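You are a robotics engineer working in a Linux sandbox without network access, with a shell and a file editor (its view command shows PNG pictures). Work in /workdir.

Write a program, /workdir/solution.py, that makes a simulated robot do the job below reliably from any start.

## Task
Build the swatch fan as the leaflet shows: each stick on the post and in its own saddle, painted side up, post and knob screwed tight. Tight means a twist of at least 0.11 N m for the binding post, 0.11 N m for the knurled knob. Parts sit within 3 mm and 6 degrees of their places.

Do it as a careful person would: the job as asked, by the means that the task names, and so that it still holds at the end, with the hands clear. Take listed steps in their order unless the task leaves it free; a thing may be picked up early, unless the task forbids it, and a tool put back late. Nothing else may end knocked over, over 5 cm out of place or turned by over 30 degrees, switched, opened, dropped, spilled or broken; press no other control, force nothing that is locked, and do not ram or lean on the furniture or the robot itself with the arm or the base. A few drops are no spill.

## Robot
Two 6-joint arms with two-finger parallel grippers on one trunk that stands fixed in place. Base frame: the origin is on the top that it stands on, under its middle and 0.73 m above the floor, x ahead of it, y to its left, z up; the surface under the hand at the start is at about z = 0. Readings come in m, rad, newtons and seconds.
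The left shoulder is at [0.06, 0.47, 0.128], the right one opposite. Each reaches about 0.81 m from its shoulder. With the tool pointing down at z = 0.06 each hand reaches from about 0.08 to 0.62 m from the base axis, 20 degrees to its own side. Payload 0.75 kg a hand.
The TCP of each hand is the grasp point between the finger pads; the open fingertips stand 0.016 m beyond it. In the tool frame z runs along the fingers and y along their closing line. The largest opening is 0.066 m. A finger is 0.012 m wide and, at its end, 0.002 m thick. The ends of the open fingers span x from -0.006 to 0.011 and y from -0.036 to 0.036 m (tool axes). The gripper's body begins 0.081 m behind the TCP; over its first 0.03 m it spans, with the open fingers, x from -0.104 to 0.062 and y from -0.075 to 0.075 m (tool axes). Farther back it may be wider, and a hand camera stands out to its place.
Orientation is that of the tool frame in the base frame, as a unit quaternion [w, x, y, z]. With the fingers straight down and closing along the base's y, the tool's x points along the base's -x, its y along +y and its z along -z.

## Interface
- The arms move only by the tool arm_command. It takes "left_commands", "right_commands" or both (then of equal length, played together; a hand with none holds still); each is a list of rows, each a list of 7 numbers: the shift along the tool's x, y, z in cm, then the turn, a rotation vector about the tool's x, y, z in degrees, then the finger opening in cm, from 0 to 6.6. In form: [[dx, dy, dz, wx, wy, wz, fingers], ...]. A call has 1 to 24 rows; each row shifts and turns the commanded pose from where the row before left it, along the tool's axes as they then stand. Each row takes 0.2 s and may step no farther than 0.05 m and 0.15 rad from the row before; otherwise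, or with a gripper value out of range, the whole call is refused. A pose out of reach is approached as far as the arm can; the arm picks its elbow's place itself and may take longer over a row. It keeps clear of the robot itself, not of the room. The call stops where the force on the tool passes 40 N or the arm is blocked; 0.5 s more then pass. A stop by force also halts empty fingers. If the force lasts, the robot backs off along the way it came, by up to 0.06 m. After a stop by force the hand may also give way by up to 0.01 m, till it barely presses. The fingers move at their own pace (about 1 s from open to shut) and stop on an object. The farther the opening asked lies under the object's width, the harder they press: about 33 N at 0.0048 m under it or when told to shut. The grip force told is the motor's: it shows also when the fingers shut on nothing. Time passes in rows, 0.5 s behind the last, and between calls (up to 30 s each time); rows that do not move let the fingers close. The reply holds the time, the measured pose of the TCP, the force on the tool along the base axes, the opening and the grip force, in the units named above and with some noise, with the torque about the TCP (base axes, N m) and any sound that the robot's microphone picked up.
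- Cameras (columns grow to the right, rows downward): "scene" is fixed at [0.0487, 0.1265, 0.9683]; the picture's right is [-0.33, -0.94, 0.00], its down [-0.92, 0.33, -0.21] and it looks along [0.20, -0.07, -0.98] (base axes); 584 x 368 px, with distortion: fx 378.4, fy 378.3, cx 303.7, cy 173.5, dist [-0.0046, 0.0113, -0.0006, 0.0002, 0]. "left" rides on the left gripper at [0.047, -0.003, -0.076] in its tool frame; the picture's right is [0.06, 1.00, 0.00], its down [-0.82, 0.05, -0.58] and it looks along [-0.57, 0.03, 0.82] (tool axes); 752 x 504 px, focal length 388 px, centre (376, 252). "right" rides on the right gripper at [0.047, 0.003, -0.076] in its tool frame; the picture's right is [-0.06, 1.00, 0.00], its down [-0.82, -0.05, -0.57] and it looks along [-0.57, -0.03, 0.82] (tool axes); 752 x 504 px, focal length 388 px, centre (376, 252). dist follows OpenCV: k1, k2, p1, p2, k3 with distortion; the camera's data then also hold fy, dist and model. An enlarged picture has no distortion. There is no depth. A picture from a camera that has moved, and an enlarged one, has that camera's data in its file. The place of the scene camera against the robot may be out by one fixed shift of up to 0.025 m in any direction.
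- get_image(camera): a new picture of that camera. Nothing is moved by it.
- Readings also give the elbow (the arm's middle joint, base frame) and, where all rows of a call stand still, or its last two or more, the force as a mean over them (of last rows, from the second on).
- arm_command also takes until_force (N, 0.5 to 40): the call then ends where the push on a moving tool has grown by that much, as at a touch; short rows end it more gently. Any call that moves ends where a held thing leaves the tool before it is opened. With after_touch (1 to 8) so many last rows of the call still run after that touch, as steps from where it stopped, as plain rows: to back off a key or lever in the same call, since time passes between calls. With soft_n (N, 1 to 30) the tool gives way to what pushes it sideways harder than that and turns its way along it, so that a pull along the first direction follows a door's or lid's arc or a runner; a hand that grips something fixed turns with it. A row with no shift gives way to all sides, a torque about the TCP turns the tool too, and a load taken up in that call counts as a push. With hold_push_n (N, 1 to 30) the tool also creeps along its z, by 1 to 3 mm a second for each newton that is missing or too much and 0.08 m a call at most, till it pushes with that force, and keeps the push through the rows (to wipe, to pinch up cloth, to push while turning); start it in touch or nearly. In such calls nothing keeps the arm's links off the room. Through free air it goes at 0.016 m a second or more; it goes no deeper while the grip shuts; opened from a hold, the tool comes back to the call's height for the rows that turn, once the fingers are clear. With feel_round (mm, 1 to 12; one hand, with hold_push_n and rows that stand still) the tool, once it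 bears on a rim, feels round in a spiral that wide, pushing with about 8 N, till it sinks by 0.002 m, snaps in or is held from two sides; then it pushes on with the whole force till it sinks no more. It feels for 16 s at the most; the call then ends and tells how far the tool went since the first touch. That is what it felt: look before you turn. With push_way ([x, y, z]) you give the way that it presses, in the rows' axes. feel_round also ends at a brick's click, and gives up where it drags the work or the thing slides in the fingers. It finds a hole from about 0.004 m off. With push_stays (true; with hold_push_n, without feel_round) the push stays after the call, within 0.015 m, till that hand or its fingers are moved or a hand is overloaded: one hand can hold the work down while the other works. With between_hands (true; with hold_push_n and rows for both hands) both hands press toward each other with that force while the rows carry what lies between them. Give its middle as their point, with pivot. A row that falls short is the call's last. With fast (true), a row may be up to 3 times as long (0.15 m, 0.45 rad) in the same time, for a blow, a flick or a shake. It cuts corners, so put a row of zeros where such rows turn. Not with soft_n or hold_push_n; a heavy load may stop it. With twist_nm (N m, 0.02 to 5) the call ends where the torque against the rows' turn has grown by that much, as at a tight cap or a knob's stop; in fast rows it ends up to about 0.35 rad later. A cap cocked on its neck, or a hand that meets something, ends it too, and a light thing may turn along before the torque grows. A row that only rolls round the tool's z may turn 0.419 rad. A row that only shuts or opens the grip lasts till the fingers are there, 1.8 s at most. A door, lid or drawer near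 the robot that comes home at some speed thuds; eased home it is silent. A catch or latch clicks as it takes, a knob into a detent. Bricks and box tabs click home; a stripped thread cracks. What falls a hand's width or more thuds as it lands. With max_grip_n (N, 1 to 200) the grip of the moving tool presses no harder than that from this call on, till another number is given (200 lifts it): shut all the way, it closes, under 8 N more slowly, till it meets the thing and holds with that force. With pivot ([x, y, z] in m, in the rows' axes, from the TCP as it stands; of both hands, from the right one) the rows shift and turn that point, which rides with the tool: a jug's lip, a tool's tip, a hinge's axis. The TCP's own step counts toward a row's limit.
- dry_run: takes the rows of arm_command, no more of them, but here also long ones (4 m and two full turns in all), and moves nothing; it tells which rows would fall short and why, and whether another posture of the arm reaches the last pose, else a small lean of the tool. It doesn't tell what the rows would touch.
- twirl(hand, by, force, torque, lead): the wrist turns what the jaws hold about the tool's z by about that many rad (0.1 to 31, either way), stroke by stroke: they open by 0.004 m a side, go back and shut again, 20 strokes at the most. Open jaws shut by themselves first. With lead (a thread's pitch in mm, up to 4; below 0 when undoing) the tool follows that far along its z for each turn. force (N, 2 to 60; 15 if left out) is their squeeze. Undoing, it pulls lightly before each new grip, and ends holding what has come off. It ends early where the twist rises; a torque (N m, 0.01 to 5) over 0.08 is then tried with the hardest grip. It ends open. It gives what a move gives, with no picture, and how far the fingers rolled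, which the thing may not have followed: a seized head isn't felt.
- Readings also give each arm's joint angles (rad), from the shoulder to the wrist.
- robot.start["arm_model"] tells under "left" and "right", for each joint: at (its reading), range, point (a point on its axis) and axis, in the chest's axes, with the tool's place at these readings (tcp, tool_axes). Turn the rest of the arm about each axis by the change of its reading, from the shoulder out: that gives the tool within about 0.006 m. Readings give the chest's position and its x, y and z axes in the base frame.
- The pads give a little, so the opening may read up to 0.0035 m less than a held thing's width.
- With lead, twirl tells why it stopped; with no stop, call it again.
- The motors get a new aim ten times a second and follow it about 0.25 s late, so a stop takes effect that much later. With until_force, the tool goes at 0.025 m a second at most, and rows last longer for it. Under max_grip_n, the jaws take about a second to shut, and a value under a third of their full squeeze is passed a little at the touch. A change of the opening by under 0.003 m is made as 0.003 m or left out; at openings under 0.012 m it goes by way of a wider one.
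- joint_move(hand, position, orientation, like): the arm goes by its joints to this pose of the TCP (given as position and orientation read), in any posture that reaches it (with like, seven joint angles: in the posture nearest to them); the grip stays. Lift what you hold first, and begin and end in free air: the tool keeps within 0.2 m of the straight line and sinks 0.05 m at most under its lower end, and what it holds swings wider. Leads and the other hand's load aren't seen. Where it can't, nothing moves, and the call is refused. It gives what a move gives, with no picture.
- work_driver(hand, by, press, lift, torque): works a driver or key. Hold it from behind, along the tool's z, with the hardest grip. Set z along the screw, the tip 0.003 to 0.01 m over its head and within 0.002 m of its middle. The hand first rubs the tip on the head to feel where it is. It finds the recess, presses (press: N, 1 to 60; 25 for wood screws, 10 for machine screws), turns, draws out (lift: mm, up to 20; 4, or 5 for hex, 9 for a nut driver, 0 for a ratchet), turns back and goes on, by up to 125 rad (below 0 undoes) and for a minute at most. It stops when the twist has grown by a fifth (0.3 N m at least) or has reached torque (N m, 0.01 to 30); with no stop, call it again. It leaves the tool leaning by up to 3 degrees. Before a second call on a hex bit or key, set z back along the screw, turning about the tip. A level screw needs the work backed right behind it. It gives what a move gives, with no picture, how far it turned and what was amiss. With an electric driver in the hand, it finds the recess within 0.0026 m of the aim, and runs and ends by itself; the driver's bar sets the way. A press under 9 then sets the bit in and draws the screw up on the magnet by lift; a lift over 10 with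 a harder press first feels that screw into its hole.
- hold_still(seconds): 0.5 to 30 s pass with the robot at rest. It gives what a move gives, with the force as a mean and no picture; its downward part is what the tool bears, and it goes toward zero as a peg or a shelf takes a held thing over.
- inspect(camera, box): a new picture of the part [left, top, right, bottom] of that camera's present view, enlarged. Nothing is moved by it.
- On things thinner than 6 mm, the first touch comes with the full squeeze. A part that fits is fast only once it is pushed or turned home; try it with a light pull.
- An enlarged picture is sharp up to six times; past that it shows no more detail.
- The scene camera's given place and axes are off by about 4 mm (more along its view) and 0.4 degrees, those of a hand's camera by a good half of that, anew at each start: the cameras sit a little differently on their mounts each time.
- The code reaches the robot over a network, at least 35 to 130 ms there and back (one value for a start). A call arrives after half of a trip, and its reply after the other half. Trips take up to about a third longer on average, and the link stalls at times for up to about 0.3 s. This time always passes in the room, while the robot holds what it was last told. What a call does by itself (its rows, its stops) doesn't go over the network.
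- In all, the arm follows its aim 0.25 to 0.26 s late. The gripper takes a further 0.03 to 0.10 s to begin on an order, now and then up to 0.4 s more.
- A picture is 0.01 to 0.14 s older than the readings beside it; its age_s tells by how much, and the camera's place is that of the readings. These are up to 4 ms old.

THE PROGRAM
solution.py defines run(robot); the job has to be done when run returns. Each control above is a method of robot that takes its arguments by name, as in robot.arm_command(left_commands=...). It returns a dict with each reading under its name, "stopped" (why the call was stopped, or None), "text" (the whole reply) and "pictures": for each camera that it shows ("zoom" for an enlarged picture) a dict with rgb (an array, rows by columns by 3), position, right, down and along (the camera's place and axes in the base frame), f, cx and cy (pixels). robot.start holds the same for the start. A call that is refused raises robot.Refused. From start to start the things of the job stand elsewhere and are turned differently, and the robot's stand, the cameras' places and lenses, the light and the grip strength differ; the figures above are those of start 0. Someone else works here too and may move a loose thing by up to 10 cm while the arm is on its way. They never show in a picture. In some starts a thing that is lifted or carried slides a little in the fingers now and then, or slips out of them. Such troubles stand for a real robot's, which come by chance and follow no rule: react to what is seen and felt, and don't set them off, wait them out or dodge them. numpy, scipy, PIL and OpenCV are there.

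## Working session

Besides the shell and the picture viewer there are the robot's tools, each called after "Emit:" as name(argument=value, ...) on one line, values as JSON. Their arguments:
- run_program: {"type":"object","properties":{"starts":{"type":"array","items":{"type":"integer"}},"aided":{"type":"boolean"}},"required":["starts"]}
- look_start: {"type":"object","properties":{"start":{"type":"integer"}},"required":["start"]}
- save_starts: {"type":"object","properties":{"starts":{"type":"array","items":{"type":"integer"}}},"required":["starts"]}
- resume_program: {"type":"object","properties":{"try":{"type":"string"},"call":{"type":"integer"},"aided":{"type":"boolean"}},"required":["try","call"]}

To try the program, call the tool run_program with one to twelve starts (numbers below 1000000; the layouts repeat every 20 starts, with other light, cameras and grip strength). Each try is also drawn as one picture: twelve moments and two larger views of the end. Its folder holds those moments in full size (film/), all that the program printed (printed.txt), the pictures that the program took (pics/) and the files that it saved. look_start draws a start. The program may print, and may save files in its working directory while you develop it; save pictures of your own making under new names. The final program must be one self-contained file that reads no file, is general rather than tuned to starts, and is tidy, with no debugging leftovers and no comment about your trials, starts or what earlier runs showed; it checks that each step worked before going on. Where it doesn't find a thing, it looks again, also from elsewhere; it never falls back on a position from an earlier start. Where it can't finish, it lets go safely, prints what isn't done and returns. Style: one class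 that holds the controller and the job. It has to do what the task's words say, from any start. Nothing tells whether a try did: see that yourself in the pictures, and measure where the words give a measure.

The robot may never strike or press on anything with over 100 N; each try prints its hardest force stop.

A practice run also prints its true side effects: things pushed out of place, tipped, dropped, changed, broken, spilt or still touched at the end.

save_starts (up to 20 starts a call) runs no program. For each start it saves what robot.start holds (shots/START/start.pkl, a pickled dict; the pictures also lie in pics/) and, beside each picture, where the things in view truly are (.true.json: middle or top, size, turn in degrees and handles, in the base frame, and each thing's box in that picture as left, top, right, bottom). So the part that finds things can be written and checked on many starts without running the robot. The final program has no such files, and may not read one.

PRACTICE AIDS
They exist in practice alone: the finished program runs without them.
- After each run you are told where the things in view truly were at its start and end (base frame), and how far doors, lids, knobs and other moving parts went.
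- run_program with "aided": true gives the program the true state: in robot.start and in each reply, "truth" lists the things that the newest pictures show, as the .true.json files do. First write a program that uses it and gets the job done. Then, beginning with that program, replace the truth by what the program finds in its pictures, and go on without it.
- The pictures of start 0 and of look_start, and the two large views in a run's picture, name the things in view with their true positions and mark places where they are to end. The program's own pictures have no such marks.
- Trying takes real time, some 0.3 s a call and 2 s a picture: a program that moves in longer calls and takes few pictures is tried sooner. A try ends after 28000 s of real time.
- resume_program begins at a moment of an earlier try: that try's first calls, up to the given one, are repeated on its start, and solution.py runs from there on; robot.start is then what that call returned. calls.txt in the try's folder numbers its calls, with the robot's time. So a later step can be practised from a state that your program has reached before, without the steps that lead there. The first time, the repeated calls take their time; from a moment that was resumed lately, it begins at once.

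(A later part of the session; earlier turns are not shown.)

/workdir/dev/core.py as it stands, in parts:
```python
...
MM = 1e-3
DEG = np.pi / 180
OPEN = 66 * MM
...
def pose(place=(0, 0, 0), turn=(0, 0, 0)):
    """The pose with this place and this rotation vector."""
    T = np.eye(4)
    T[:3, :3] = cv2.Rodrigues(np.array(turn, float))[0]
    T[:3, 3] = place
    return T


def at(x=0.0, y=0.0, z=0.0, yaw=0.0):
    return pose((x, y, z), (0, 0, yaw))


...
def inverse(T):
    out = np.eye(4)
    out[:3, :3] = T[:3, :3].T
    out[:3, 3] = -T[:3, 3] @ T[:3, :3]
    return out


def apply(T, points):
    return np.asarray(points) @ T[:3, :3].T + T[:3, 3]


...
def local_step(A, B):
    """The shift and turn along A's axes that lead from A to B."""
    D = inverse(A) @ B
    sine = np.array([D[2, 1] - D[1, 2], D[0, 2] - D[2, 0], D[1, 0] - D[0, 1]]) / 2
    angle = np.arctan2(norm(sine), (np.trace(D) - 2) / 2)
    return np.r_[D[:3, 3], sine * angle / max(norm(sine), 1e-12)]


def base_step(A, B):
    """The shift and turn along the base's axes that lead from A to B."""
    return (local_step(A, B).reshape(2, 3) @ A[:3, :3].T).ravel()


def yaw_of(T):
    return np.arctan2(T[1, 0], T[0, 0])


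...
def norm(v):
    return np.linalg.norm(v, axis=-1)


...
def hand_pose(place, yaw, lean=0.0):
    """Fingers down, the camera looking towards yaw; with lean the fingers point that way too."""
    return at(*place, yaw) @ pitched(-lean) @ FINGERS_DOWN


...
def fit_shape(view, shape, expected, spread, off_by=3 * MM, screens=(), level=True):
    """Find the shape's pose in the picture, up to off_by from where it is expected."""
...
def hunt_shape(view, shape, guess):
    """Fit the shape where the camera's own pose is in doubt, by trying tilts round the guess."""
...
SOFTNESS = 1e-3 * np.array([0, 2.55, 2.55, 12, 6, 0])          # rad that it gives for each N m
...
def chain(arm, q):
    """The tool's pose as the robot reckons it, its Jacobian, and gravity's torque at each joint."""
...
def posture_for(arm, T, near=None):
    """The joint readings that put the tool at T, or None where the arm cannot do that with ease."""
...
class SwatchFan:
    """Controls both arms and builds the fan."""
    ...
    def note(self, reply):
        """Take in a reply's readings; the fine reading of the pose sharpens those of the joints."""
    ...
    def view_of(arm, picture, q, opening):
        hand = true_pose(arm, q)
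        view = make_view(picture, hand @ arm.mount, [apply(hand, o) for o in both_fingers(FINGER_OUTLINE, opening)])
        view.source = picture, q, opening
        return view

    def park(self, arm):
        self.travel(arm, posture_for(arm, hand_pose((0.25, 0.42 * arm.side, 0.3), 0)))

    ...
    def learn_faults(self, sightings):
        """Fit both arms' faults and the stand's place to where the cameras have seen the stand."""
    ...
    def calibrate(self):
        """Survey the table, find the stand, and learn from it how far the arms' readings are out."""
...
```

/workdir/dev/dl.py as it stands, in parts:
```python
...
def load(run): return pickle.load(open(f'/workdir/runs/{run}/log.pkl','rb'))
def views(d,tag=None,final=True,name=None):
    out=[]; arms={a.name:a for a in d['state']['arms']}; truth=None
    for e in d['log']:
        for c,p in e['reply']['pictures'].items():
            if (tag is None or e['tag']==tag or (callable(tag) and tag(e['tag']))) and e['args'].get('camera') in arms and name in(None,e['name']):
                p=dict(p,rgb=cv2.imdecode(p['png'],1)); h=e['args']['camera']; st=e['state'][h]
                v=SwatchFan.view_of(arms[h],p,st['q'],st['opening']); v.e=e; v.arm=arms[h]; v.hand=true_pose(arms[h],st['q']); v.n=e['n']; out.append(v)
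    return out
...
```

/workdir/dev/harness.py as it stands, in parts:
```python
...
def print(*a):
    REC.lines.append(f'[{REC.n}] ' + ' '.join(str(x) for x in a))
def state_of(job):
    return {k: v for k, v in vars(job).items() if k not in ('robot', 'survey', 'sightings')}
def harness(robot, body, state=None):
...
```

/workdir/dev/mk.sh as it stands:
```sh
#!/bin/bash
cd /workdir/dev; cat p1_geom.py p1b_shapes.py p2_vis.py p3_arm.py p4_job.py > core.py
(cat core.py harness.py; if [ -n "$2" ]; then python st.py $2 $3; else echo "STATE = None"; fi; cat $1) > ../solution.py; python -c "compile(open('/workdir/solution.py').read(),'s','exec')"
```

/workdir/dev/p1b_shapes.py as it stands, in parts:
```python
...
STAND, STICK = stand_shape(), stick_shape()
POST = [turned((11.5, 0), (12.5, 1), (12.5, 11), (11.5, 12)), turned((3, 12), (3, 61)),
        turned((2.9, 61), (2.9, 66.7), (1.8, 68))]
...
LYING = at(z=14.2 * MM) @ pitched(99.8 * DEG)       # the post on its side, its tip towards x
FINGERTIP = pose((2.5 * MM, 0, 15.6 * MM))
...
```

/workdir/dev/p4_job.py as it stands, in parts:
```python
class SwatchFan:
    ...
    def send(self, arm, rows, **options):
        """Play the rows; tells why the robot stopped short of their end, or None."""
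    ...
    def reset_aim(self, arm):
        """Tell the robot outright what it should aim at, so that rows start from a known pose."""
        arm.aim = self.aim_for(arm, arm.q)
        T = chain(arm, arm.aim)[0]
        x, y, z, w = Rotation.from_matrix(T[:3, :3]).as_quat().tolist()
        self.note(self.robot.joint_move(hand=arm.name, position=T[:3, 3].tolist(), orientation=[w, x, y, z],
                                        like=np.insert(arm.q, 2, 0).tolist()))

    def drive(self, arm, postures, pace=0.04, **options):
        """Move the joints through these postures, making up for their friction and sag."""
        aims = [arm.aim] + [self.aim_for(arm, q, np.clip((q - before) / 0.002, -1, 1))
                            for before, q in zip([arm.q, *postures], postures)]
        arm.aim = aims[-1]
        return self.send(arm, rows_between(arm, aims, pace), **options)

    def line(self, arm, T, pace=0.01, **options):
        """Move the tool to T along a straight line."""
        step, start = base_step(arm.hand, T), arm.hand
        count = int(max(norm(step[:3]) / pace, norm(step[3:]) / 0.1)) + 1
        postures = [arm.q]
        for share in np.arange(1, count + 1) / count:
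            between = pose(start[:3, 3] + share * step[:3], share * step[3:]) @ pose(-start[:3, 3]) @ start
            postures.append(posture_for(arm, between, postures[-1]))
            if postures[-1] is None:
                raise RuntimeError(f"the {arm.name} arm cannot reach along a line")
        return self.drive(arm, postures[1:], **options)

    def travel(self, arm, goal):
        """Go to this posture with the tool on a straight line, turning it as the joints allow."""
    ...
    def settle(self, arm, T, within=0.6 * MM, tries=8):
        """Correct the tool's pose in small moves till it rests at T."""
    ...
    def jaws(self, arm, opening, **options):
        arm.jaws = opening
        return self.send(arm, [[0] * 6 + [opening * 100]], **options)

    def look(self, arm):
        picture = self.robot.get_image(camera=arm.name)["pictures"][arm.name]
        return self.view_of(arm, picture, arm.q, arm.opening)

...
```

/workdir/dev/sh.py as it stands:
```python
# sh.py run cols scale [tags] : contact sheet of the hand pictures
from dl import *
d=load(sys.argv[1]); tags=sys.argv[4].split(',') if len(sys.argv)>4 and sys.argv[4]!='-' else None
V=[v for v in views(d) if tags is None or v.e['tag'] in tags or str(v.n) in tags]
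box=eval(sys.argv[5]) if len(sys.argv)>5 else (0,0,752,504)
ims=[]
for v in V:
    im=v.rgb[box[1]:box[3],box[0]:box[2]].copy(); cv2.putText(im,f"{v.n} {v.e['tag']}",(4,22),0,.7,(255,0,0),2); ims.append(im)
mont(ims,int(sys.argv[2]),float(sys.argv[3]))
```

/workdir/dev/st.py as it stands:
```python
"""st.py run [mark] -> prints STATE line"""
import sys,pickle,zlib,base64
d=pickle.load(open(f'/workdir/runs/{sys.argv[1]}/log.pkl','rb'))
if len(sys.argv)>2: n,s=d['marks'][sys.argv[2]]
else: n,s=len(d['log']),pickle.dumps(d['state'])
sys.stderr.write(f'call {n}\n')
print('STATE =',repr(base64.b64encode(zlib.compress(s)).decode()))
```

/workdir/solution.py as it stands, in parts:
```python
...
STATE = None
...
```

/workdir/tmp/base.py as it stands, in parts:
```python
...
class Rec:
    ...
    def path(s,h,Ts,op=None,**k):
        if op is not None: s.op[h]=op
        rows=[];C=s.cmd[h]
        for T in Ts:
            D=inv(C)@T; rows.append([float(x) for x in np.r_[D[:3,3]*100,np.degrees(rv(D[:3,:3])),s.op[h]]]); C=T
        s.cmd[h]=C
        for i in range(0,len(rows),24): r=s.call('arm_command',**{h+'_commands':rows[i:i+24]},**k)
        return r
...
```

View /workdir/tmp/m.png

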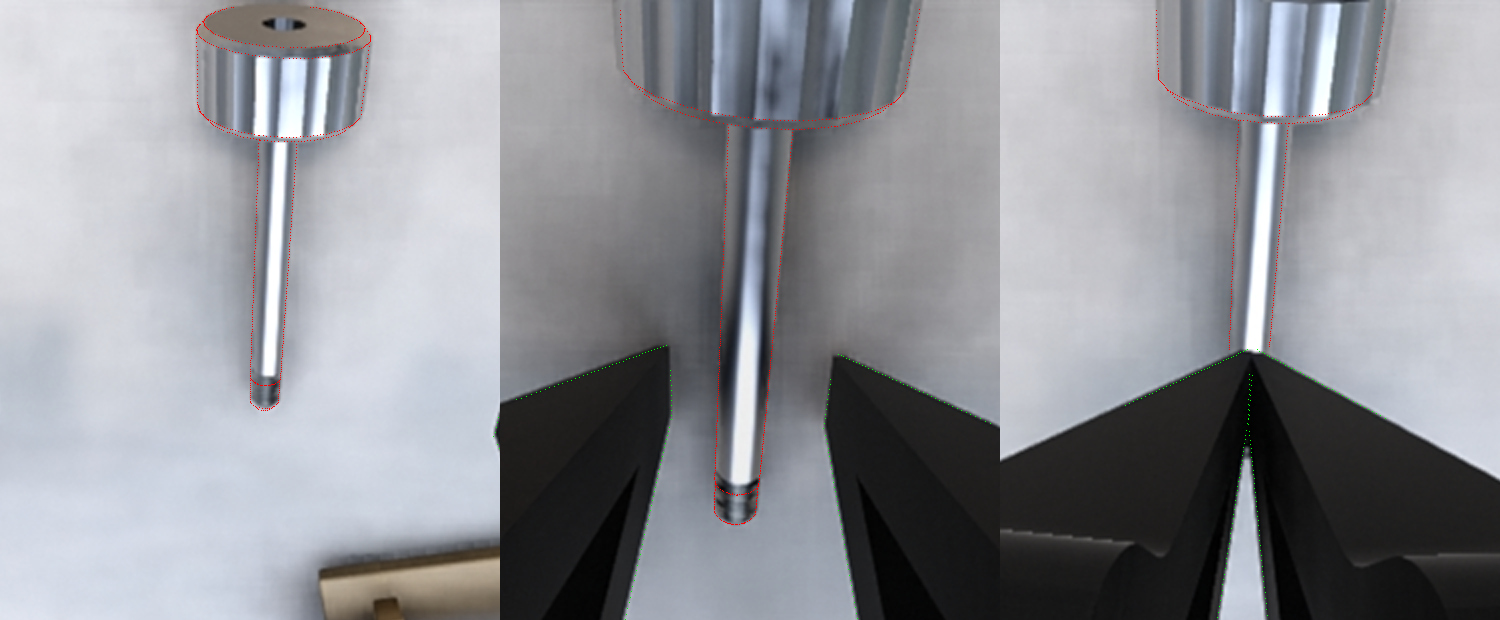

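```bash
cd /workdir/dev; cat > t7.py <<'E'
# collect stand sightings from 009 and 010 runs
from dl import *
import importlib.util
sys.path.insert(0,'../tmp')
F=pickle.load(open('../tmp/fing.pkl','rb'))
out={}
for s,stud in((0,(.245,.065)),(1,None),(8,(.245,.015))):
    st=pickle.load(open(f'../shots/{s}/start.pkl','rb')); d=load(f'009_start{s}')
    if stud is None:
        import json; t=[t for t in json.load(open(f'../shots/{s}/pics/000_scene.true.json'))['things'] if t['name']=='fan stand'][0]; stud=(t['centre'][0]-.03,t['centre'][1])
    class R: start=st
    j=SwatchFan(R); j.stand=at(*stud); S=[]
    for arm in j.arms:
        arm.mount=F['cams'][s,arm.name]; src=[]
        for e in d['log']:
            if e['tag']=='far' and e['name']=='get_image' and e['args']['camera']==arm.name:
                p=e['reply']['pictures'][arm.name]; j.note(e['last']); src.append((dict(p,rgb=cv2.imdecode(p['png'],1)),arm.q,0.066))
        if s!=1: arm.faults=[a for a in load(f'010_start{s}')['state']['arms'] if a.name==arm.name][0].faults
        for k,x in enumerate(src):
            v=j.view_of(arm,*x); f=fit_shape(v,STAND,j.stand,[10*MM]*3+[4*DEG]*3,25*MM,level=False)
            if f.score<.55: f=hunt_shape(v,STAND,f.T)
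            if f.score>.52:
                S.append((arm,x[1],inverse(v.camera)@f.T,f.doubt))
                if s==1 and k<4: j.learn_faults([x[:3] for x in S])
    if s!=1:
        d=load(f'010_start{s}')
        for v in views(d):
            f=fit_shape(v,STAND,d['state']['stand'],[10*MM]*3+[4*DEG]*3,10*MM,level=False)
            if f.score>.52 and f.count>600: S.append(([a for a in j.arms if a.name==v.arm.name][0],v.source[1],inverse(v.camera)@f.T,f.doubt))
    print(s,len(S),np.median([x[3] for x in S],0)/U); out[s]=(at(*stud),j.arms,S)
pickle.dump(out,open('sight.pkl','wb'))
E
time python t7.py
cat > t8.py <<'E'
from dl import *
D=pickle.load(open('sight.pkl','rb'))
def basis(arm,q):
    T,J,tau=chain(arm,q); R=T[:3,:3]; sk=lambda v:np.array([[0,-v[2],v[1]],[v[2],0,-v[0]],[-v[1],v[0],0]])
    return dict(off=J,grav=(J*tau)[:,1:5],tool=np.block([[R,0*R],[0*R,R]]),base=np.block([[np.eye(3),-sk(T[:3,3]-arm.points[0])],[0*R,np.eye(3)]]),gain=J*(q-[1,.2,1.4,0,1.4,0]),
      sc=np.c_[J*np.sin(q),J*np.cos(q)],sc2=np.c_[J*np.sin(2*q),J*np.cos(2*q)])
data=[]
for s,(stand,arms,S) in D.items():
    for arm in arms:
        X=[x for x in S if x[0].name==arm.name]; Tt=[stand@inverse(x[2])@inverse(arm.mount) for x in X]
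        o=least_squares(lambda o:np.concatenate([base_step(chain(arm,x[1]+o)[0],T)*[1,1,1,.2,.2,.2] for x,T in zip(X,Tt)]),np.zeros(6)).x
        B=[];Y=[];Wm=[]
        for x,T in zip(X,Tt):
            B.append(basis(arm,x[1]+o)); Y.append(base_step(chain(arm,x[1]+o)[0],T))
            r=stand[:3,3]+[.03,0,.02]-T[:3,3]; M=np.eye(6); M[:3,3:]=-np.array([[0,-r[2],r[1]],[r[2],0,-r[0]],[-r[1],r[0],0]]); dist=norm(x[2][:3,3])
            Wm.append(M/np.repeat([.4*MM,.15*DEG],3)[:,None]/max(1,dist/.2))
        data.append((s,arm.name,o,B,np.array(Y),np.array(Wm))); print(s,arm.name,len(X),o*1e3)
def fit(sd,show=None):
    ev=0;chi=[]
    for s,h,o,B,Y,Wm in data:
        A=np.concatenate([W@np.concatenate([b[k]*sd[k] for k in sd],1) for b,W in zip(B,Wm)]); y=np.concatenate([W@v for W,v in zip(Wm,Y)])
        H=A.T@A+np.eye(A.shape[1]); x=np.linalg.solve(H,A.T@y); r=y-A@x; ev+=r@r+x@x+np.linalg.slogdet(H)[1]; chi.append(r.reshape(-1,6))
        if show:
            i=0;o=[]
            for k in sd:
                n=B[0][k].shape[1]
                if k in show: o.append((x[i:i+n]*sd[k]*1e3).round(1))
                i+=n
            print('    ',s,h,*o)
    print(list(sd),round(ev),np.concatenate(chi).std(0))
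t=np.repeat([.001,.003],3); b=np.repeat([.001,.003],3)
fit(dict(off=.05,tool=t,base=b*.5))
fit(dict(off=.05,tool=t,base=b*.5,grav=.01),['grav'])
fit(dict(off=.05,tool=t*3,base=b*3,grav=.01),['tool','base'])
fit(dict(off=.05,tool=t,base=b*.5,grav=.01,gain=.005),['gain'])
fit(dict(off=.05,tool=t,base=b*.5,grav=.01,sc=.005))
fit(dict(off=.05,tool=t,base=b*.5,grav=.01,sc=.003,sc2=.002))
E
python t8.py
```

```text
0 78 [0.31 0.55 0.69 0.29 0.36 0.17]
1 56 [0.31 0.53 0.71 0.32 0.37 0.17]
8 76 [0.33 0.5  0.73 0.33 0.41 0.18]
0 left 40 [-14.88   9.11 -14.65   6.08  39.71 -31.19]
0 right 38 [-16.03 -23.03  24.47  80.81 -39.8  -26.68]
1 left 28 [-24.18   5.86 -10.09  27.33  37.29  20.06]
1 right 28 [-11.84  -1.86  -3.62  16.65  16.05   1.53]
8 left 38 [  7.64  17.22 -23.5  -50.32  37.08 -38.21]
8 right 38 [  45.98   25.81  -22.51 -136.     17.05  -37.38]
['off', 'tool', 'base'] 1613 [0.83 1.21 0.94 0.82 0.76 0.63]
     0 left [ -0.6  -4.2 -12.3   4.2]
     0 right [ 1.1 -4.   0.8 -3.1]
     1 left [ -0.1  -7.4 -10.2   7.3]
     1 right [-0.5 -3.4 -1.1 -0.2]
     8 left [-0.8 -2.3 -6.7  2.9]
     8 right [-0.9 -2.8 -8.7  1.2]
['off', 'tool', 'base', 'grav'] 1546 [0.76 1.15 0.78 0.86 0.75 0.64]
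     0 left [ 1.   0.4 -0.9  3.9 -3.3 -0.3] [ 3.6  1.7  1.9  6.3  3.7 -0.3]
     0 right [ 0.8  0.  -1.1 -2.  -0.7 -0.3] [-8.6 -2.7  0.2 -0.7  6.1 -0.3]
     1 left [ 0.8  0.4 -0.7  3.1 -4.4 -0.4] [ 5.2  2.3  3.4 12.9  4.6 -0.4]
     1 right [ 0.8  0.4 -0.9  1.4 -2.7  0.2] [-0.  -2.9  0.8 -3.8  8.8  0.2]
     8 left [ 0.5 -0.  -0.9  1.9 -0.5 -0.3] [ 3.3  0.2  1.9  1.   1.8 -0.3]
     8 right [ 0.9  0.1 -1.4  0.3 -1.2 -0.2] [  0.8   4.2  -0.2 -14.7  -3.   -0.2]
['off', 'tool', 'base', 'grav'] 1420 [0.64 1.   0.76 0.75 0.65 0.64]
     0 left [ 0.5 -1.3  4.1  3.9  0.1  0.5]
     0 right [9.5 2.6 3.9 1.7 0.4 3.4]
     1 left [ 8.   0.2  6.3  1.7 -1.8  2.6]
     1 right [7.2 2.  7.8 4.4 3.8 1.8]
     8 left [0.8 1.1 5.5 3.1 0.5 0.7]
     8 right [ 0.2 -0.6  8.7  3.3  3.   1. ]
['off', 'tool', 'base', 'grav', 'gain'] 1469 [0.71 0.88 0.73 0.89 0.76 0.6 ]
['off', 'tool', 'base', 'grav', 'sc'] 1473 [0.7  0.86 0.73 0.88 0.76 0.58]
['off', 'tool', 'base', 'grav', 'sc', 'sc2'] 1488 [0.69 0.87 0.73 0.88 0.75 0.57]
real	0m32.452s
user	0m33.610s
sys	0m1.024s
```

```bash
cd /workdir/dev; cat > e3.py <<'E'
def body(job, rec):
    L,R=job.arms; W=job.stand@inverse(at(0.245,0.065)); arm=L; U=np.repeat([MM,DEG],3)
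    P=W@at(.14,.286,0,-18*DEG)@at(-0.034,-0.003)@LYING
    yaw=yaw_of(P@inverse(LYING)); G=0.050
    def tips(P,z): 
        g=apply(P,(0,0,G)); return hand_pose((g[0],g[1],z),yaw_of(P@inverse(LYING)))@inverse(FINGERTIP)
    def tz(): return round((arm.hand@FINGERTIP)[2,3]*1e3,1)
    job.travel(arm,posture_for(arm,tips(P,0.13))); job.line(arm,at(-0.012)@tips(P,0.06)); job.jaws(arm,OPEN)
    rec.tag='lying'; v=job.look(arm); f=fit_shape(v,POST,at(z=.003)@P,[3*MM,4*MM,4*MM,4*DEG,.5*DEG,.1*DEG],5*MM); print('post',f.score,local_step(P,f.T)/U); P=f.T
    job.jaws(arm,0.022)
    job.line(arm,tips(P,0.02)); job.settle(arm,tips(P,0.016),1*MM)
    print(job.line(arm,tips(P,-0.005),pace=0.0015,until_force=3),tz(),rec.last['left_ft_force']); z=tz()*MM
    print('hold',job.send(arm,[[0]*6+[2.2]]*2),tz(),rec.last['left_ft_force'])
    print('up',job.line(arm,tips(P,z+0.004)),base_step(arm.hand,tips(P,z+0.004))/U)
    h=arm.hand; job.reset_aim(arm); print('reset',base_step(h,arm.hand)/U)
    job.settle(arm,tips(P,z+0.0012),.8*MM)
    rec.tag='grip'; job.look(arm)
    print(job.jaws(arm,0.0,max_grip_n=3),arm.opening,arm.squeeze); job.look(arm); rec.marks['grip']=(72+rec.n,pickle.dumps(state_of(job)))
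    T0=arm.hand.copy(); u=at(yaw=yaw)[:3,0]
    for a in (25,50,75,90):
        T=pose(-u*0.045*(1-np.cos(a*DEG))+[0,0,0.05*np.sin(a*DEG)+(0.02 if a==90 else 0)])@T0
        print(a,job.line(arm,T),arm.opening,arm.squeeze); job.look(arm)
    rec.tag='light'
    for n in (2,1):
        print(n,job.send(arm,[[0]*6+[0.0]]*5,max_grip_n=n),arm.opening,arm.squeeze); job.look(arm)
    print(job.send(arm,[[0,0,-.8,0,0,0,0.0],[0,0,.8,0,0,0,0.0]]*3),arm.opening,arm.squeeze); job.look(arm)
def run(robot): harness(robot, body, STATE)
E
python - <<'E'
s=open('p4_job.py').read()
s=s.replace('''        count = int(max(norm(step[:3]) / pace, norm(step[3:]) / 0.1)) + 1''','''        count = int(max(norm(step[:3]) / 0.01, norm(step[3:]) / 0.1)) + 1''').replace("return self.drive(arm, postures[1:], **options)","return self.drive(arm, postures[1:], pace, **options)").replace("def line(self, arm, T, pace=0.01,","def line(self, arm, T, pace=0.02,")
open('p4_job.py','w').write(s)
E
./mk.sh e3.py 010_start0
```

```text
call 72
```

Emit:
resume_program(try="010_start0", call=72, aided=true)

```text
start 0: the program ran to its end; ended at 159 s after 36 calls; force stops 0; side effects: none; picture: runs/013_start0/film.png
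truly, at the start (base frame, m): swatch stick middle [0.25, -0.166, 0.018], turned -74.0 degrees; swatch stick middle [0.35, 0.322, 0.018], turned 83.0 degrees; swatch stick middle [0.352, -0.139, 0.018], turned -74.0 degrees; swatch stick middle [0.245, 0.333, 0.018], turned 83.0 degrees; swatch stick middle [0.181, -0.184, 0.018], turned -76.0 degrees; swatch stick middle [0.384, 0.319, 0.018], turned 84.0 degrees; swatch stick middle [0.282, -0.157, 0.018], turned -76.0 degrees; swatch stick middle [0.279, 0.329, 0.018], turned 84.0 degrees; swatch stick middle [0.216, -0.175, 0.018], turned -75.0 degrees; swatch stick middle [0.417, 0.316, 0.018], turned 85.0 degrees; swatch stick middle [0.313, 0.326, 0.018], turned 85.0 degrees; swatch stick middle [0.317, -0.148, 0.018], turned -75.0 degrees; spacer collar middle [0.435, 0.037, 0.005], turned -106.0 degrees; binding post middle [0.14, 0.286, 0.009], turned 63.0 degrees; knurled knob middle [0.415, 0.192, 0.007], turned 21.0 degrees; fan stand middle [0.275, 0.065, 0.032], turned -90.0 degrees
truly, at the end (base frame, m): swatch stick middle [0.25, -0.166, 0.018], turned -74.0 degrees; swatch stick middle [0.35, 0.322, 0.018], turned 83.0 degrees; swatch stick middle [0.352, -0.139, 0.018], turned -74.0 degrees; swatch stick middle [0.245, 0.333, 0.018], turned 83.0 degrees; swatch stick middle [0.181, -0.184, 0.018], turned -76.0 degrees; swatch stick middle [0.384, 0.319, 0.018], turned 84.0 degrees; swatch stick middle [0.282, -0.157, 0.018], turned -76.0 degrees; swatch stick middle [0.279, 0.329, 0.018], turned 84.0 degrees; swatch stick middle [0.216, -0.175, 0.018], turned -75.0 degrees; swatch stick middle [0.417, 0.316, 0.018], turned 85.0 degrees; swatch stick middle [0.313, 0.326, 0.018], turned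 85.0 degrees; swatch stick middle [0.317, -0.148, 0.018], turned -75.0 degrees; spacer collar middle [0.435, 0.037, 0.005], turned -106.0 degrees; binding post middle [0.14, 0.286, 0.009], turned 63.0 degrees; knurled knob middle [0.415, 0.192, 0.007], turned 21.0 degrees; stick rest middle [0.331, 0.322, 0.008], turned -96.0 degrees
calls 36 cpu 1
```

```bash
cd /workdir/dev; cat ../runs/013_start0/out.txt; python sh.py 013_start0 5 0.8 - "(200,0,560,330)"
```

```text
[4] post 0.5227008745412144 [-3.9   0.26 -0.91 -1.76  0.15 -0.  ]
[6]    settle [ 0.3  -1.66 -2.24 -0.33 -0.22  0.18]
[7]    settle [ 0.01 -1.32  1.35 -0.32 -0.19  0.27]
[8]    settle [-0.96 -0.32 -0.8   0.17  0.17  0.05]
[9]    settle [-0.14 -0.78  0.93 -0.28 -0.21  0.17]
[10]    settle [-1.35 -0.21 -0.71  0.05  0.25 -0.08]
[11]    settle [-0.88 -0.39  0.74 -0.22  0.02  0.04]
[12]    settle [-0.34 -0.3  -0.89  0.04  0.07 -0.05]
[13] stopped in row 5 (left hand): the force on the tool changed by as much as was asked; the commanded pose now lies on the row's line, as far along as the tool got 15.5 [0.4, -0.8, -1.7]
[14] hold None 15.6 [0.1, 2.6, -1.6]
[15] up None [ 0.24 -0.9  -1.56 -0.29 -0.11  0.02]
[16] reset [-0.13  0.04  0.07  0.09  0.06 -0.03]
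[16]    settle [ 0.36 -0.94 -4.43 -0.38 -0.17  0.05]
[17]    settle [ 0.5  -1.08  0.84 -0.42 -0.22  0.04]
[18]    settle [-0.41  0.45 -1.14  0.32  0.2   0.04]
[19]    settle [ 0.27 -0.66  0.24 -0.22 -0.14  0.02]
[21] None 0.0 0.2
[23] 25 None 0.0 0.0
[25] 50 None 0.0 0.0
[27] 75 None 0.0 0.1
[29] 90 None 0.0 0.2
[31] 2 None 0.0 0.0
[33] 1 None 0.0 0.1
[35] None 0.0 0.1
```

View /workdir/tmp/m.png

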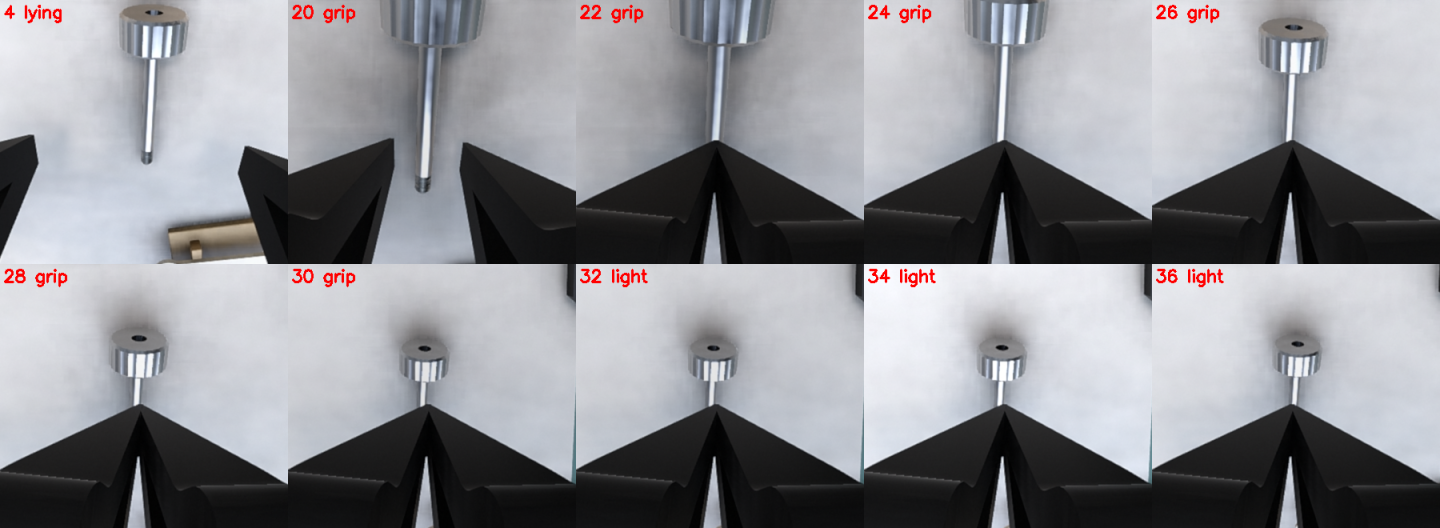

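```bash
cd /workdir/dev; cat > t9.py <<'E'
from dl import *
np.set_printoptions(precision=1)
for run in sys.argv[1:]:
    d=load(run); L=d['log']; arms={a.name:a for a in d['state']['arms']}
    for e,nx in zip(L,L[1:]):
        if e['name']!='arm_command': continue
        h='left' if 'left_commands' in e['args'] else 'right'; a=arms[h]; q0=e['state'][h]['q']; aim=e['state'][h]['aim']; q1=nx['state'][h]['q']
        if abs(q1-q0).max()>0.15: continue
        sag=SOFTNESS*chain(a,q1)[2]
        print(e['n'],len(e['args'][h+'_commands']),'pull',(aim+sag-q0)*1e3,'moved',(q1-q0)*1e3,'left',(aim+sag-q1)*1e3)
E
python t9.py 013_start0 | head -24; python - <<'E'
import sys; sys.path.insert(0,'/workdir/dev')
from dl import *
d=load('013_start0'); print(np.degrees(d['log'][8]['state']['left']['q']))
E
```

```text
3 1 pull [ 9.7 10.3  5.7 -0.5 -4.6 10.1] moved [ 2.4  4.8  0.  -0.4 -4.6  3.3] left [ 7.3  5.5  5.6 -0.1  0.1  6.7]
5 1 pull [ 7.3  5.5  5.6 -0.1  0.1  6.7] moved [ 0.3  1.8  0.7  0.7  2.5 -0.1] left [ 7.1  3.7  4.9 -0.8 -2.4  6.8]
7 1 pull [  7.4  18.2  10.2  -2.4 -19.7  13.1] moved [ -0.2  12.3   4.6  -0.4 -17.1  -1.4] left [ 7.5  5.9  5.6 -1.9 -2.6 14.4]
8 1 pull [  7.5 -15.2  -8.7  -1.4  -0.3  14.4] moved [-0.3 -9.2 -1.1 -2.4 -0.4  5.1] left [ 7.9 -6.  -7.6  1.   0.   9.3]
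9 1 pull [ 7.9 15.1 -3.7  4.   0.5  9.3] moved [ 0.3  9.3 -1.   3.1  1.8 -3.9] left [ 7.6  5.8 -2.7  0.8 -1.3 13.2]
10 1 pull [  7.5 -15.3   1.3  -3.   -3.4  13.2] moved [ 0.3 -7.3 -0.5 -6.1 -1.   8.9] left [ 7.3 -7.9  1.8  3.1 -2.4  4.3]
11 1 pull [ 7.3 13.1  3.6  7.3 -1.3 -7.6] moved [ 0.3  7.2 -0.3  1.9 -0.8 -3.1] left [ 7.   6.   3.8  5.4 -0.4 -4.5]
12 1 pull [  7.  -15.1   5.    5.4   0.6   5.1] moved [ 1.2 -8.5  0.8  1.8  3.3  1.6] left [ 5.7 -6.6  4.2  3.6 -2.7  3.5]
13 19 pull [   2.3   83.5   38.8    1.1 -104.1    0.1] moved [  1.5   0.3   6.1   0.2 -10.2   1.7] left [  0.8  83.2  32.7   1.  -93.9  -1.6]
14 2 pull [ 0. -0. -0. -0. -0.  0.] moved [-0.5 -0.  -0.1  0.6  8.9 -1.5] left [ 0.5  0.   0.1 -0.6 -8.9  1.5]
15 1 pull [  1.  -17.6 -18.7   0.8  16.8  -2.6] moved [ -0.1 -11.2 -14.3  -0.4  27.1  -1. ] left [  1.1  -6.4  -4.4   1.1 -10.2  -1.6]
17 1 pull [  0.5  22.5  16.    0.9 -30.1   3.6] moved [ -0.1  16.2   8.5   0.5 -23.4  -0.2] left [ 0.7  6.3  7.5  0.3 -6.7  3.8]
18 1 pull [  1.  -14.7   0.4  -0.4  -6.7   4.3] moved [  0.1 -10.1   0.6  -1.   -5.6   0.8] left [ 0.8 -4.6 -0.2  0.6 -1.1  3.6]
19 1 pull [ 0.6 16.4 -2.4  1.9  2.9  1.2] moved [-0.4  7.3 -0.7  1.3  4.7 -1.1] left [ 1.   9.1 -1.7  0.5 -1.8  2.3]
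21 1 pull [ 1.   9.1 -1.7  0.5 -1.8  2.3] moved [ 0.2  1.  -0.2 -0.9 -1.8  0.4] left [ 0.9  8.2 -1.5  1.4 -0.1  1.9]
23 3 pull [ 18.7 -81.8 -34.5   0.5  99.6  20.1] moved [ 10.3 -76.  -26.1  -0.8  98.5   9.8] left [ 8.4 -5.8 -8.4  1.4  1.1 10.2]
25 3 pull [ 50.9 -78.1 -17.9   2.4  82.3  52.2] moved [ 45.4 -69.3 -10.3   0.1  79.1  46.4] left [ 5.5 -8.8 -7.7  2.3  3.2  5.9]
27 3 pull [ 73.4 -72.7  17.3   3.   56.7  73.4] moved [ 78.2 -67.8  11.2  -2.2  54.9  81.4] left [-4.8 -4.9  6.1  5.2  1.8 -7.9]
29 3 pull [ 45.3 -74.1 -41.6   6.6 103.2  41.8] moved [ 42.8 -66.9 -36.9   0.7 105.1  42.1] left [ 2.6 -7.2 -4.7  5.9 -1.9 -0.2]
31 5 pull [ 2.6 -7.2 -4.7  5.9 -1.9 -0.2] moved [ 0.1 -0.  -1.9  0.1  2.   0. ] left [ 2.5 -7.2 -2.9  5.8 -3.9 -0.3]
33 5 pull [ 2.5 -7.2 -2.8  5.8 -3.9 -0.3] moved [ 0.1 -0.7 -0.8  0.4 -0.2 -0. ] left [ 2.4 -6.5 -2.1  5.4 -3.7 -0.2]
35 6 pull [ 2.4 -6.6 -2.   5.4 -3.6 -0.2] moved [ 5.8 -7.8 -7.7  0.4  0.6  7.2] left [-3.4  1.2  5.7  5.  -4.2 -7.4]
[ 64.37 -12.99 146.19  -0.74  44.79  49.09]
```

```bash
cd /workdir/dev; cat > e4.py <<'E'
def body(job, rec):
    job.calibrate(); rec.marks['cal']=(rec.n,pickle.dumps(state_of(job)))
    rng=np.random.default_rng(int(job.stand[0,3]*1e6)%1000); rec.tag='small'
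    for arm in job.arms:
        n=0
        while n<3:
            T=hand_pose((rng.uniform(.15,.35),arm.side*rng.uniform(-.1,.33),.13),rng.uniform(-1.5,1.5),rng.uniform(0,.3)); q=posture_for(arm,T)
            if q is None: continue
            n+=1; job.travel(arm,q)
            for k in range(8):
                X=pose(rng.normal(0,1.5*MM,3))@T
                if posture_for(arm,X,arm.q) is not None: job.line(arm,X)
        job.park(arm)
def run(robot): harness(robot, body)
E
./mk.sh e4.py
```

```text
(no output)
```

Emit:
run_program(starts=[1,2,3,4,5,6], aided=true)

```text
start 1: the program ran to its end; ended at 190 s after 128 calls; force stops 0; side effects: none; picture: runs/014_start1/film.png
truly, at the start (base frame, m): swatch stick middle [0.235, -0.277, 0.018], turned -89.0 degrees; swatch stick middle [0.245, 0.166, 0.018], turned 73.0 degrees; swatch stick middle [0.34, -0.277, 0.018], turned -89.0 degrees; swatch stick middle [0.144, 0.195, 0.018], turned 73.0 degrees; swatch stick middle [0.163, -0.278, 0.018], turned -91.0 degrees; swatch stick middle [0.278, 0.157, 0.018], turned 74.0 degrees; swatch stick middle [0.268, -0.277, 0.018], turned -91.0 degrees; swatch stick middle [0.176, 0.186, 0.018], turned 74.0 degrees; swatch stick middle [0.199, -0.278, 0.018], turned -90.0 degrees; swatch stick middle [0.31, 0.148, 0.018], turned 75.0 degrees; swatch stick middle [0.209, 0.176, 0.018], turned 75.0 degrees; swatch stick middle [0.304, -0.277, 0.018], turned -90.0 degrees; spacer collar middle [0.093, -0.017, 0.005], turned 171.0 degrees; binding post middle [0.143, -0.064, 0.008], turned 117.0 degrees; knurled knob middle [0.141, -0.152, 0.007], turned -3.0 degrees; fan stand middle [0.275, -0.035, 0.032], turned -90.0 degrees
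truly, at the end (base frame, m): swatch stick middle [0.235, -0.277, 0.018], turned -89.0 degrees; swatch stick middle [0.245, 0.166, 0.018], turned 73.0 degrees; swatch stick middle [0.34, -0.277, 0.018], turned -89.0 degrees; swatch stick middle [0.144, 0.195, 0.018], turned 73.0 degrees; swatch stick middle [0.163, -0.278, 0.018], turned -91.0 degrees; swatch stick middle [0.278, 0.157, 0.018], turned 74.0 degrees; swatch stick middle [0.268, -0.277, 0.018], turned -91.0 degrees; swatch stick middle [0.176, 0.186, 0.018], turned 74.0 degrees; swatch stick middle [0.199, -0.278, 0.018], turned -90.0 degrees; swatch stick middle [0.31, 0.148, 0.018], turned 75.0 degrees; swatch stick middle [0.209, 0.176, 0.018], turned 75.0 degrees; swatch stick middle [0.304, -0.277, 0.018], turned -90.0 degrees; spacer collar middle [0.093, -0.017, 0.005], turned 171.0 degrees; binding post middle [0.143, -0.064, 0.008], turned 117.0 degrees; knurled knob middle [0.141, -0.152, 0.007], turned -3.0 degrees; open polish bottle middle [0.269, -0.45, 0.033], turned -78.0 degrees
calls 128 cpu 19

start 2: the program ran to its end; ended at 185 s after 127 calls; force stops 0; side effects: none; picture: runs/014_start2/film.png
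truly, at the start (base frame, m): swatch stick middle [0.194, -0.277, 0.018], turned -90.0 degrees; swatch stick middle [0.198, 0.175, 0.018], turned 67.0 degrees; swatch stick middle [0.299, -0.278, 0.018], turned -90.0 degrees; swatch stick middle [0.1, 0.214, 0.018], turned 67.0 degrees; swatch stick middle [0.122, -0.276, 0.018], turned -92.0 degrees; swatch stick middle [0.229, 0.163, 0.018], turned 68.0 degrees; swatch stick middle [0.227, -0.277, 0.018], turned -92.0 degrees; swatch stick middle [0.132, 0.202, 0.018], turned 68.0 degrees; swatch stick middle [0.158, -0.276, 0.018], turned -91.0 degrees; swatch stick middle [0.261, 0.15, 0.018], turned 69.0 degrees; swatch stick middle [0.163, 0.189, 0.018], turned 69.0 degrees; swatch stick middle [0.263, -0.278, 0.018], turned -91.0 degrees; spacer collar middle [0.119, -0.02, 0.005], turned -75.0 degrees; binding post middle [0.281, -0.153, 0.009], turned 124.0 degrees; knurled knob middle [0.33, 0.02, 0.007], turned 18.0 degrees; leaflet middle [0.525, 0.041, 0.133], turned -99.0 degrees
truly, at the end (base frame, m): swatch stick middle [0.194, -0.277, 0.018], turned -90.0 degrees; swatch stick middle [0.198, 0.175, 0.018], turned 67.0 degrees; swatch stick middle [0.299, -0.278, 0.018], turned -90.0 degrees; swatch stick middle [0.1, 0.214, 0.018], turned 67.0 degrees; swatch stick middle [0.122, -0.276, 0.018], turned -92.0 degrees; swatch stick middle [0.229, 0.163, 0.018], turned 68.0 degrees; swatch stick middle [0.227, -0.277, 0.018], turned -92.0 degrees; swatch stick middle [0.132, 0.202, 0.018], turned 68.0 degrees; swatch stick middle [0.158, -0.276, 0.018], turned -91.0 degrees; swatch stick middle [0.261, 0.15, 0.018], turned 69.0 degrees; swatch stick middle [0.163, 0.189, 0.018], turned 69.0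 degrees; swatch stick middle [0.263, -0.278, 0.018], turned -91.0 degrees; spacer collar middle [0.119, -0.02, 0.005], turned -75.0 degrees; binding post middle [0.281, -0.153, 0.009], turned 124.0 degrees; knurled knob middle [0.33, 0.02, 0.007], turned 18.0 degrees; header sign middle [0.355, -0.445, 0.064], turned -90.0 degrees
calls 127 cpu 20

start 3: the program ran to its end; ended at 178 s after 127 calls; force stops 0; side effects: none; picture: runs/014_start3/film.png
truly, at the start (base frame, m): swatch stick middle [0.229, -0.113, 0.018], turned -93.0 degrees; swatch stick middle [0.269, 0.333, 0.018], turned 86.0 degrees; swatch stick middle [0.334, -0.12, 0.018], turned -93.0 degrees; swatch stick middle [0.164, 0.339, 0.018], turned 86.0 degrees; swatch stick middle [0.157, -0.109, 0.018], turned -95.0 degrees; swatch stick middle [0.303, 0.332, 0.018], turned 87.0 degrees; swatch stick middle [0.262, -0.116, 0.018], turned -95.0 degrees; swatch stick middle [0.198, 0.337, 0.018], turned 87.0 degrees; swatch stick middle [0.193, -0.111, 0.018], turned -94.0 degrees; swatch stick middle [0.336, 0.33, 0.018], turned 88.0 degrees; swatch stick middle [0.232, 0.335, 0.018], turned 88.0 degrees; swatch stick middle [0.298, -0.118, 0.018], turned -94.0 degrees; spacer collar middle [0.379, 0.101, 0.005], turned 142.0 degrees; binding post middle [0.507, 0.369, 0.008], turned 72.0 degrees; knurled knob middle [0.112, 0.196, 0.007], turned -7.0 degrees; fan stand middle [0.275, 0.115, 0.032], turned -90.0 degrees
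truly, at the end (base frame, m): swatch stick middle [0.229, -0.113, 0.018], turned -93.0 degrees; swatch stick middle [0.269, 0.333, 0.018], turned 86.0 degrees; swatch stick middle [0.334, -0.12, 0.018], turned -93.0 degrees; swatch stick middle [0.164, 0.339, 0.018], turned 86.0 degrees; swatch stick middle [0.157, -0.109, 0.018], turned -95.0 degrees; swatch stick middle [0.303, 0.332, 0.018], turned 87.0 degrees; swatch stick middle [0.262, -0.116, 0.018], turned -95.0 degrees; swatch stick middle [0.198, 0.337, 0.018], turned 87.0 degrees; swatch stick middle [0.193, -0.111, 0.018], turned -94.0 degrees; swatch stick middle [0.336, 0.33, 0.018], turned 88.0 degrees; swatch stick middle [0.232, 0.335, 0.018], turned 88.0 degrees; swatch stick middle [0.298, -0.118, 0.018], turned -94.0 degrees; spacer collar middle [0.379, 0.101, 0.005], turned 142.0 degrees; binding post middle [0.507, 0.369, 0.008], turned 72.0 degrees; knurled knob middle [0.112, 0.196, 0.007], turned -7.0 degrees; open polish bottle middle [0.335, -0.335, 0.033], turned -82.0 degrees
calls 127 cpu 19

start 4: the program ran to its end; ended at 191 s after 129 calls; force stops 0; side effects: none; picture: runs/014_start4/film.png
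truly, at the start (base frame, m): swatch stick middle [0.126, -0.192, 0.018], turned -102.0 degrees; swatch stick middle [0.206, 0.25, 0.018], turned 75.0 degrees; swatch stick middle [0.228, -0.216, 0.018], turned -102.0 degrees; swatch stick middle [0.104, 0.274, 0.018], turned 75.0 degrees; swatch stick middle [0.056, -0.176, 0.018], turned -104.0 degrees; swatch stick middle [0.239, 0.242, 0.018], turned 76.0 degrees; swatch stick middle [0.158, -0.2, 0.018], turned -104.0 degrees; swatch stick middle [0.137, 0.266, 0.018], turned 76.0 degrees; swatch stick middle [0.091, -0.184, 0.018], turned -103.0 degrees; swatch stick middle [0.272, 0.234, 0.018], turned 77.0 degrees; swatch stick middle [0.17, 0.258, 0.018], turned 77.0 degrees; swatch stick middle [0.193, -0.208, 0.018], turned -103.0 degrees; spacer collar middle [0.333, -0.222, 0.005], turned -15.0 degrees; binding post middle [0.442, 0.293, 0.008], turned 150.0 degrees; knurled knob middle [0.357, -0.046, 0.007], turned 59.0 degrees; leaflet middle [0.497, 0.004, 0.133], turned -92.0 degrees
truly, at the end (base frame, m): swatch stick middle [0.126, -0.192, 0.018], turned -102.0 degrees; swatch stick middle [0.206, 0.25, 0.018], turned 75.0 degrees; swatch stick middle [0.228, -0.216, 0.018], turned -102.0 degrees; swatch stick middle [0.104, 0.274, 0.018], turned 75.0 degrees; swatch stick middle [0.056, -0.176, 0.018], turned -104.0 degrees; swatch stick middle [0.239, 0.242, 0.018], turned 76.0 degrees; swatch stick middle [0.158, -0.2, 0.018], turned -104.0 degrees; swatch stick middle [0.137, 0.266, 0.018], turned 76.0 degrees; swatch stick middle [0.091, -0.184, 0.018], turned -103.0 degrees; swatch stick middle [0.272, 0.234, 0.018], turned 77.0 degrees; swatch stick middle [0.17, 0.258, 0.018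], turned 77.0 degrees; swatch stick middle [0.193, -0.208, 0.018], turned -103.0 degrees; spacer collar middle [0.333, -0.222, 0.005], turned -15.0 degrees; binding post middle [0.442, 0.293, 0.008], turned 150.0 degrees; knurled knob middle [0.357, -0.046, 0.007], turned 59.0 degrees; header sign middle [0.355, -0.395, 0.064], turned -90.0 degrees
calls 129 cpu 19

start 5: the program ran to its end; ended at 182 s after 127 calls; force stops 0; side effects: none; picture: runs/014_start5/film.png
truly, at the start (base frame, m): swatch stick middle [0.243, -0.24, 0.018], turned -71.0 degrees; swatch stick middle [0.285, 0.201, 0.018], turned 120.0 degrees; swatch stick middle [0.343, -0.208, 0.018], turned -71.0 degrees; swatch stick middle [0.196, 0.146, 0.018], turned 120.0 degrees; swatch stick middle [0.175, -0.262, 0.018], turned -73.0 degrees; swatch stick middle [0.314, 0.219, 0.018], turned 121.0 degrees; swatch stick middle [0.274, -0.23, 0.018], turned -73.0 degrees; swatch stick middle [0.225, 0.164, 0.018], turned 121.0 degrees; swatch stick middle [0.209, -0.251, 0.018], turned -72.0 degrees; swatch stick middle [0.343, 0.236, 0.018], turned 122.0 degrees; swatch stick middle [0.254, 0.182, 0.018], turned 122.0 degrees; swatch stick middle [0.309, -0.219, 0.018], turned -72.0 degrees; spacer collar middle [0.436, -0.293, 0.005], turned -101.0 degrees; binding post middle [0.363, 0.02, 0.009], turned 59.0 degrees; knurled knob middle [0.104, 0.029, 0.007], turned 134.0 degrees; fan stand middle [0.225, -0.035, 0.032], turned -90.0 degrees
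truly, at the end (base frame, m): swatch stick middle [0.243, -0.24, 0.018], turned -71.0 degrees; swatch stick middle [0.285, 0.201, 0.018], turned 120.0 degrees; swatch stick middle [0.343, -0.208, 0.018], turned -71.0 degrees; swatch stick middle [0.196, 0.146, 0.018], turned 120.0 degrees; swatch stick middle [0.175, -0.262, 0.018], turned -73.0 degrees; swatch stick middle [0.314, 0.219, 0.018], turned 121.0 degrees; swatch stick middle [0.274, -0.23, 0.018], turned -73.0 degrees; swatch stick middle [0.225, 0.164, 0.018], turned 121.0 degrees; swatch stick middle [0.209, -0.251, 0.018], turned -72.0 degrees; swatch stick middle [0.343, 0.236, 0.018], turned 122.0 degrees; swatch stick middle [0.254, 0.182, 0.018], turned 122.0 degrees; swatch stick middle [0.309, -0.219, 0.018], turned -72.0 degrees; spacer collar middle [0.436, -0.293, 0.005], turned -101.0 degrees; binding post middle [0.363, 0.02, 0.009], turned 59.0 degrees; knurled knob middle [0.104, 0.029, 0.007], turned 134.0 degrees; header sign middle [0.355, -0.445, 0.064], turned -90.0 degrees
calls 127 cpu 19

start 6: the program ran to its end; ended at 197 s after 129 calls; force stops 0; side effects: none; picture: runs/014_start6/film.png
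truly, at the start (base frame, m): swatch stick middle [0.201, -0.225, 0.018], turned -80.0 degrees; swatch stick middle [0.211, 0.254, 0.018], turned 90.0 degrees; swatch stick middle [0.305, -0.207, 0.018], turned -80.0 degrees; swatch stick middle [0.106, 0.253, 0.018], turned 90.0 degrees; swatch stick middle [0.13, -0.237, 0.018], turned -82.0 degrees; swatch stick middle [0.245, 0.255, 0.018], turned 91.0 degrees; swatch stick middle [0.234, -0.219, 0.018], turned -82.0 degrees; swatch stick middle [0.14, 0.253, 0.018], turned 91.0 degrees; swatch stick middle [0.166, -0.231, 0.018], turned -81.0 degrees; swatch stick middle [0.279, 0.255, 0.018], turned 92.0 degrees; swatch stick middle [0.174, 0.254, 0.018], turned 92.0 degrees; swatch stick middle [0.269, -0.213, 0.018], turned -81.0 degrees; spacer collar middle [0.334, -0.004, 0.005], turned 18.0 degrees; binding post middle [0.354, 0.344, 0.009], turned -67.0 degrees; knurled knob middle [0.126, -0.11, 0.007], turned -10.0 degrees; stick rest middle [0.217, -0.22, 0.008], turned -81.0 degrees
truly, at the end (base frame, m): swatch stick middle [0.201, -0.225, 0.018], turned -80.0 degrees; swatch stick middle [0.211, 0.254, 0.018], turned 90.0 degrees; swatch stick middle [0.305, -0.207, 0.018], turned -80.0 degrees; swatch stick middle [0.106, 0.253, 0.018], turned 90.0 degrees; swatch stick middle [0.13, -0.237, 0.018], turned -82.0 degrees; swatch stick middle [0.245, 0.255, 0.018], turned 91.0 degrees; swatch stick middle [0.234, -0.219, 0.018], turned -82.0 degrees; swatch stick middle [0.14, 0.253, 0.018], turned 91.0 degrees; swatch stick middle [0.166, -0.231, 0.018], turned -81.0 degrees; swatch stick middle [0.279, 0.255, 0.018], turned 92.0 degrees; swatch stick middle [0.174, 0.254, 0.018], turned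 92.0 degrees; swatch stick middle [0.269, -0.213, 0.018], turned -81.0 degrees; spacer collar middle [0.334, -0.004, 0.005], turned 18.0 degrees; binding post middle [0.354, 0.344, 0.009], turned -67.0 degrees; knurled knob middle [0.126, -0.11, 0.007], turned -10.0 degrees; header sign middle [0.355, -0.395, 0.064], turned -90.0 degrees
calls 129 cpu 19
```

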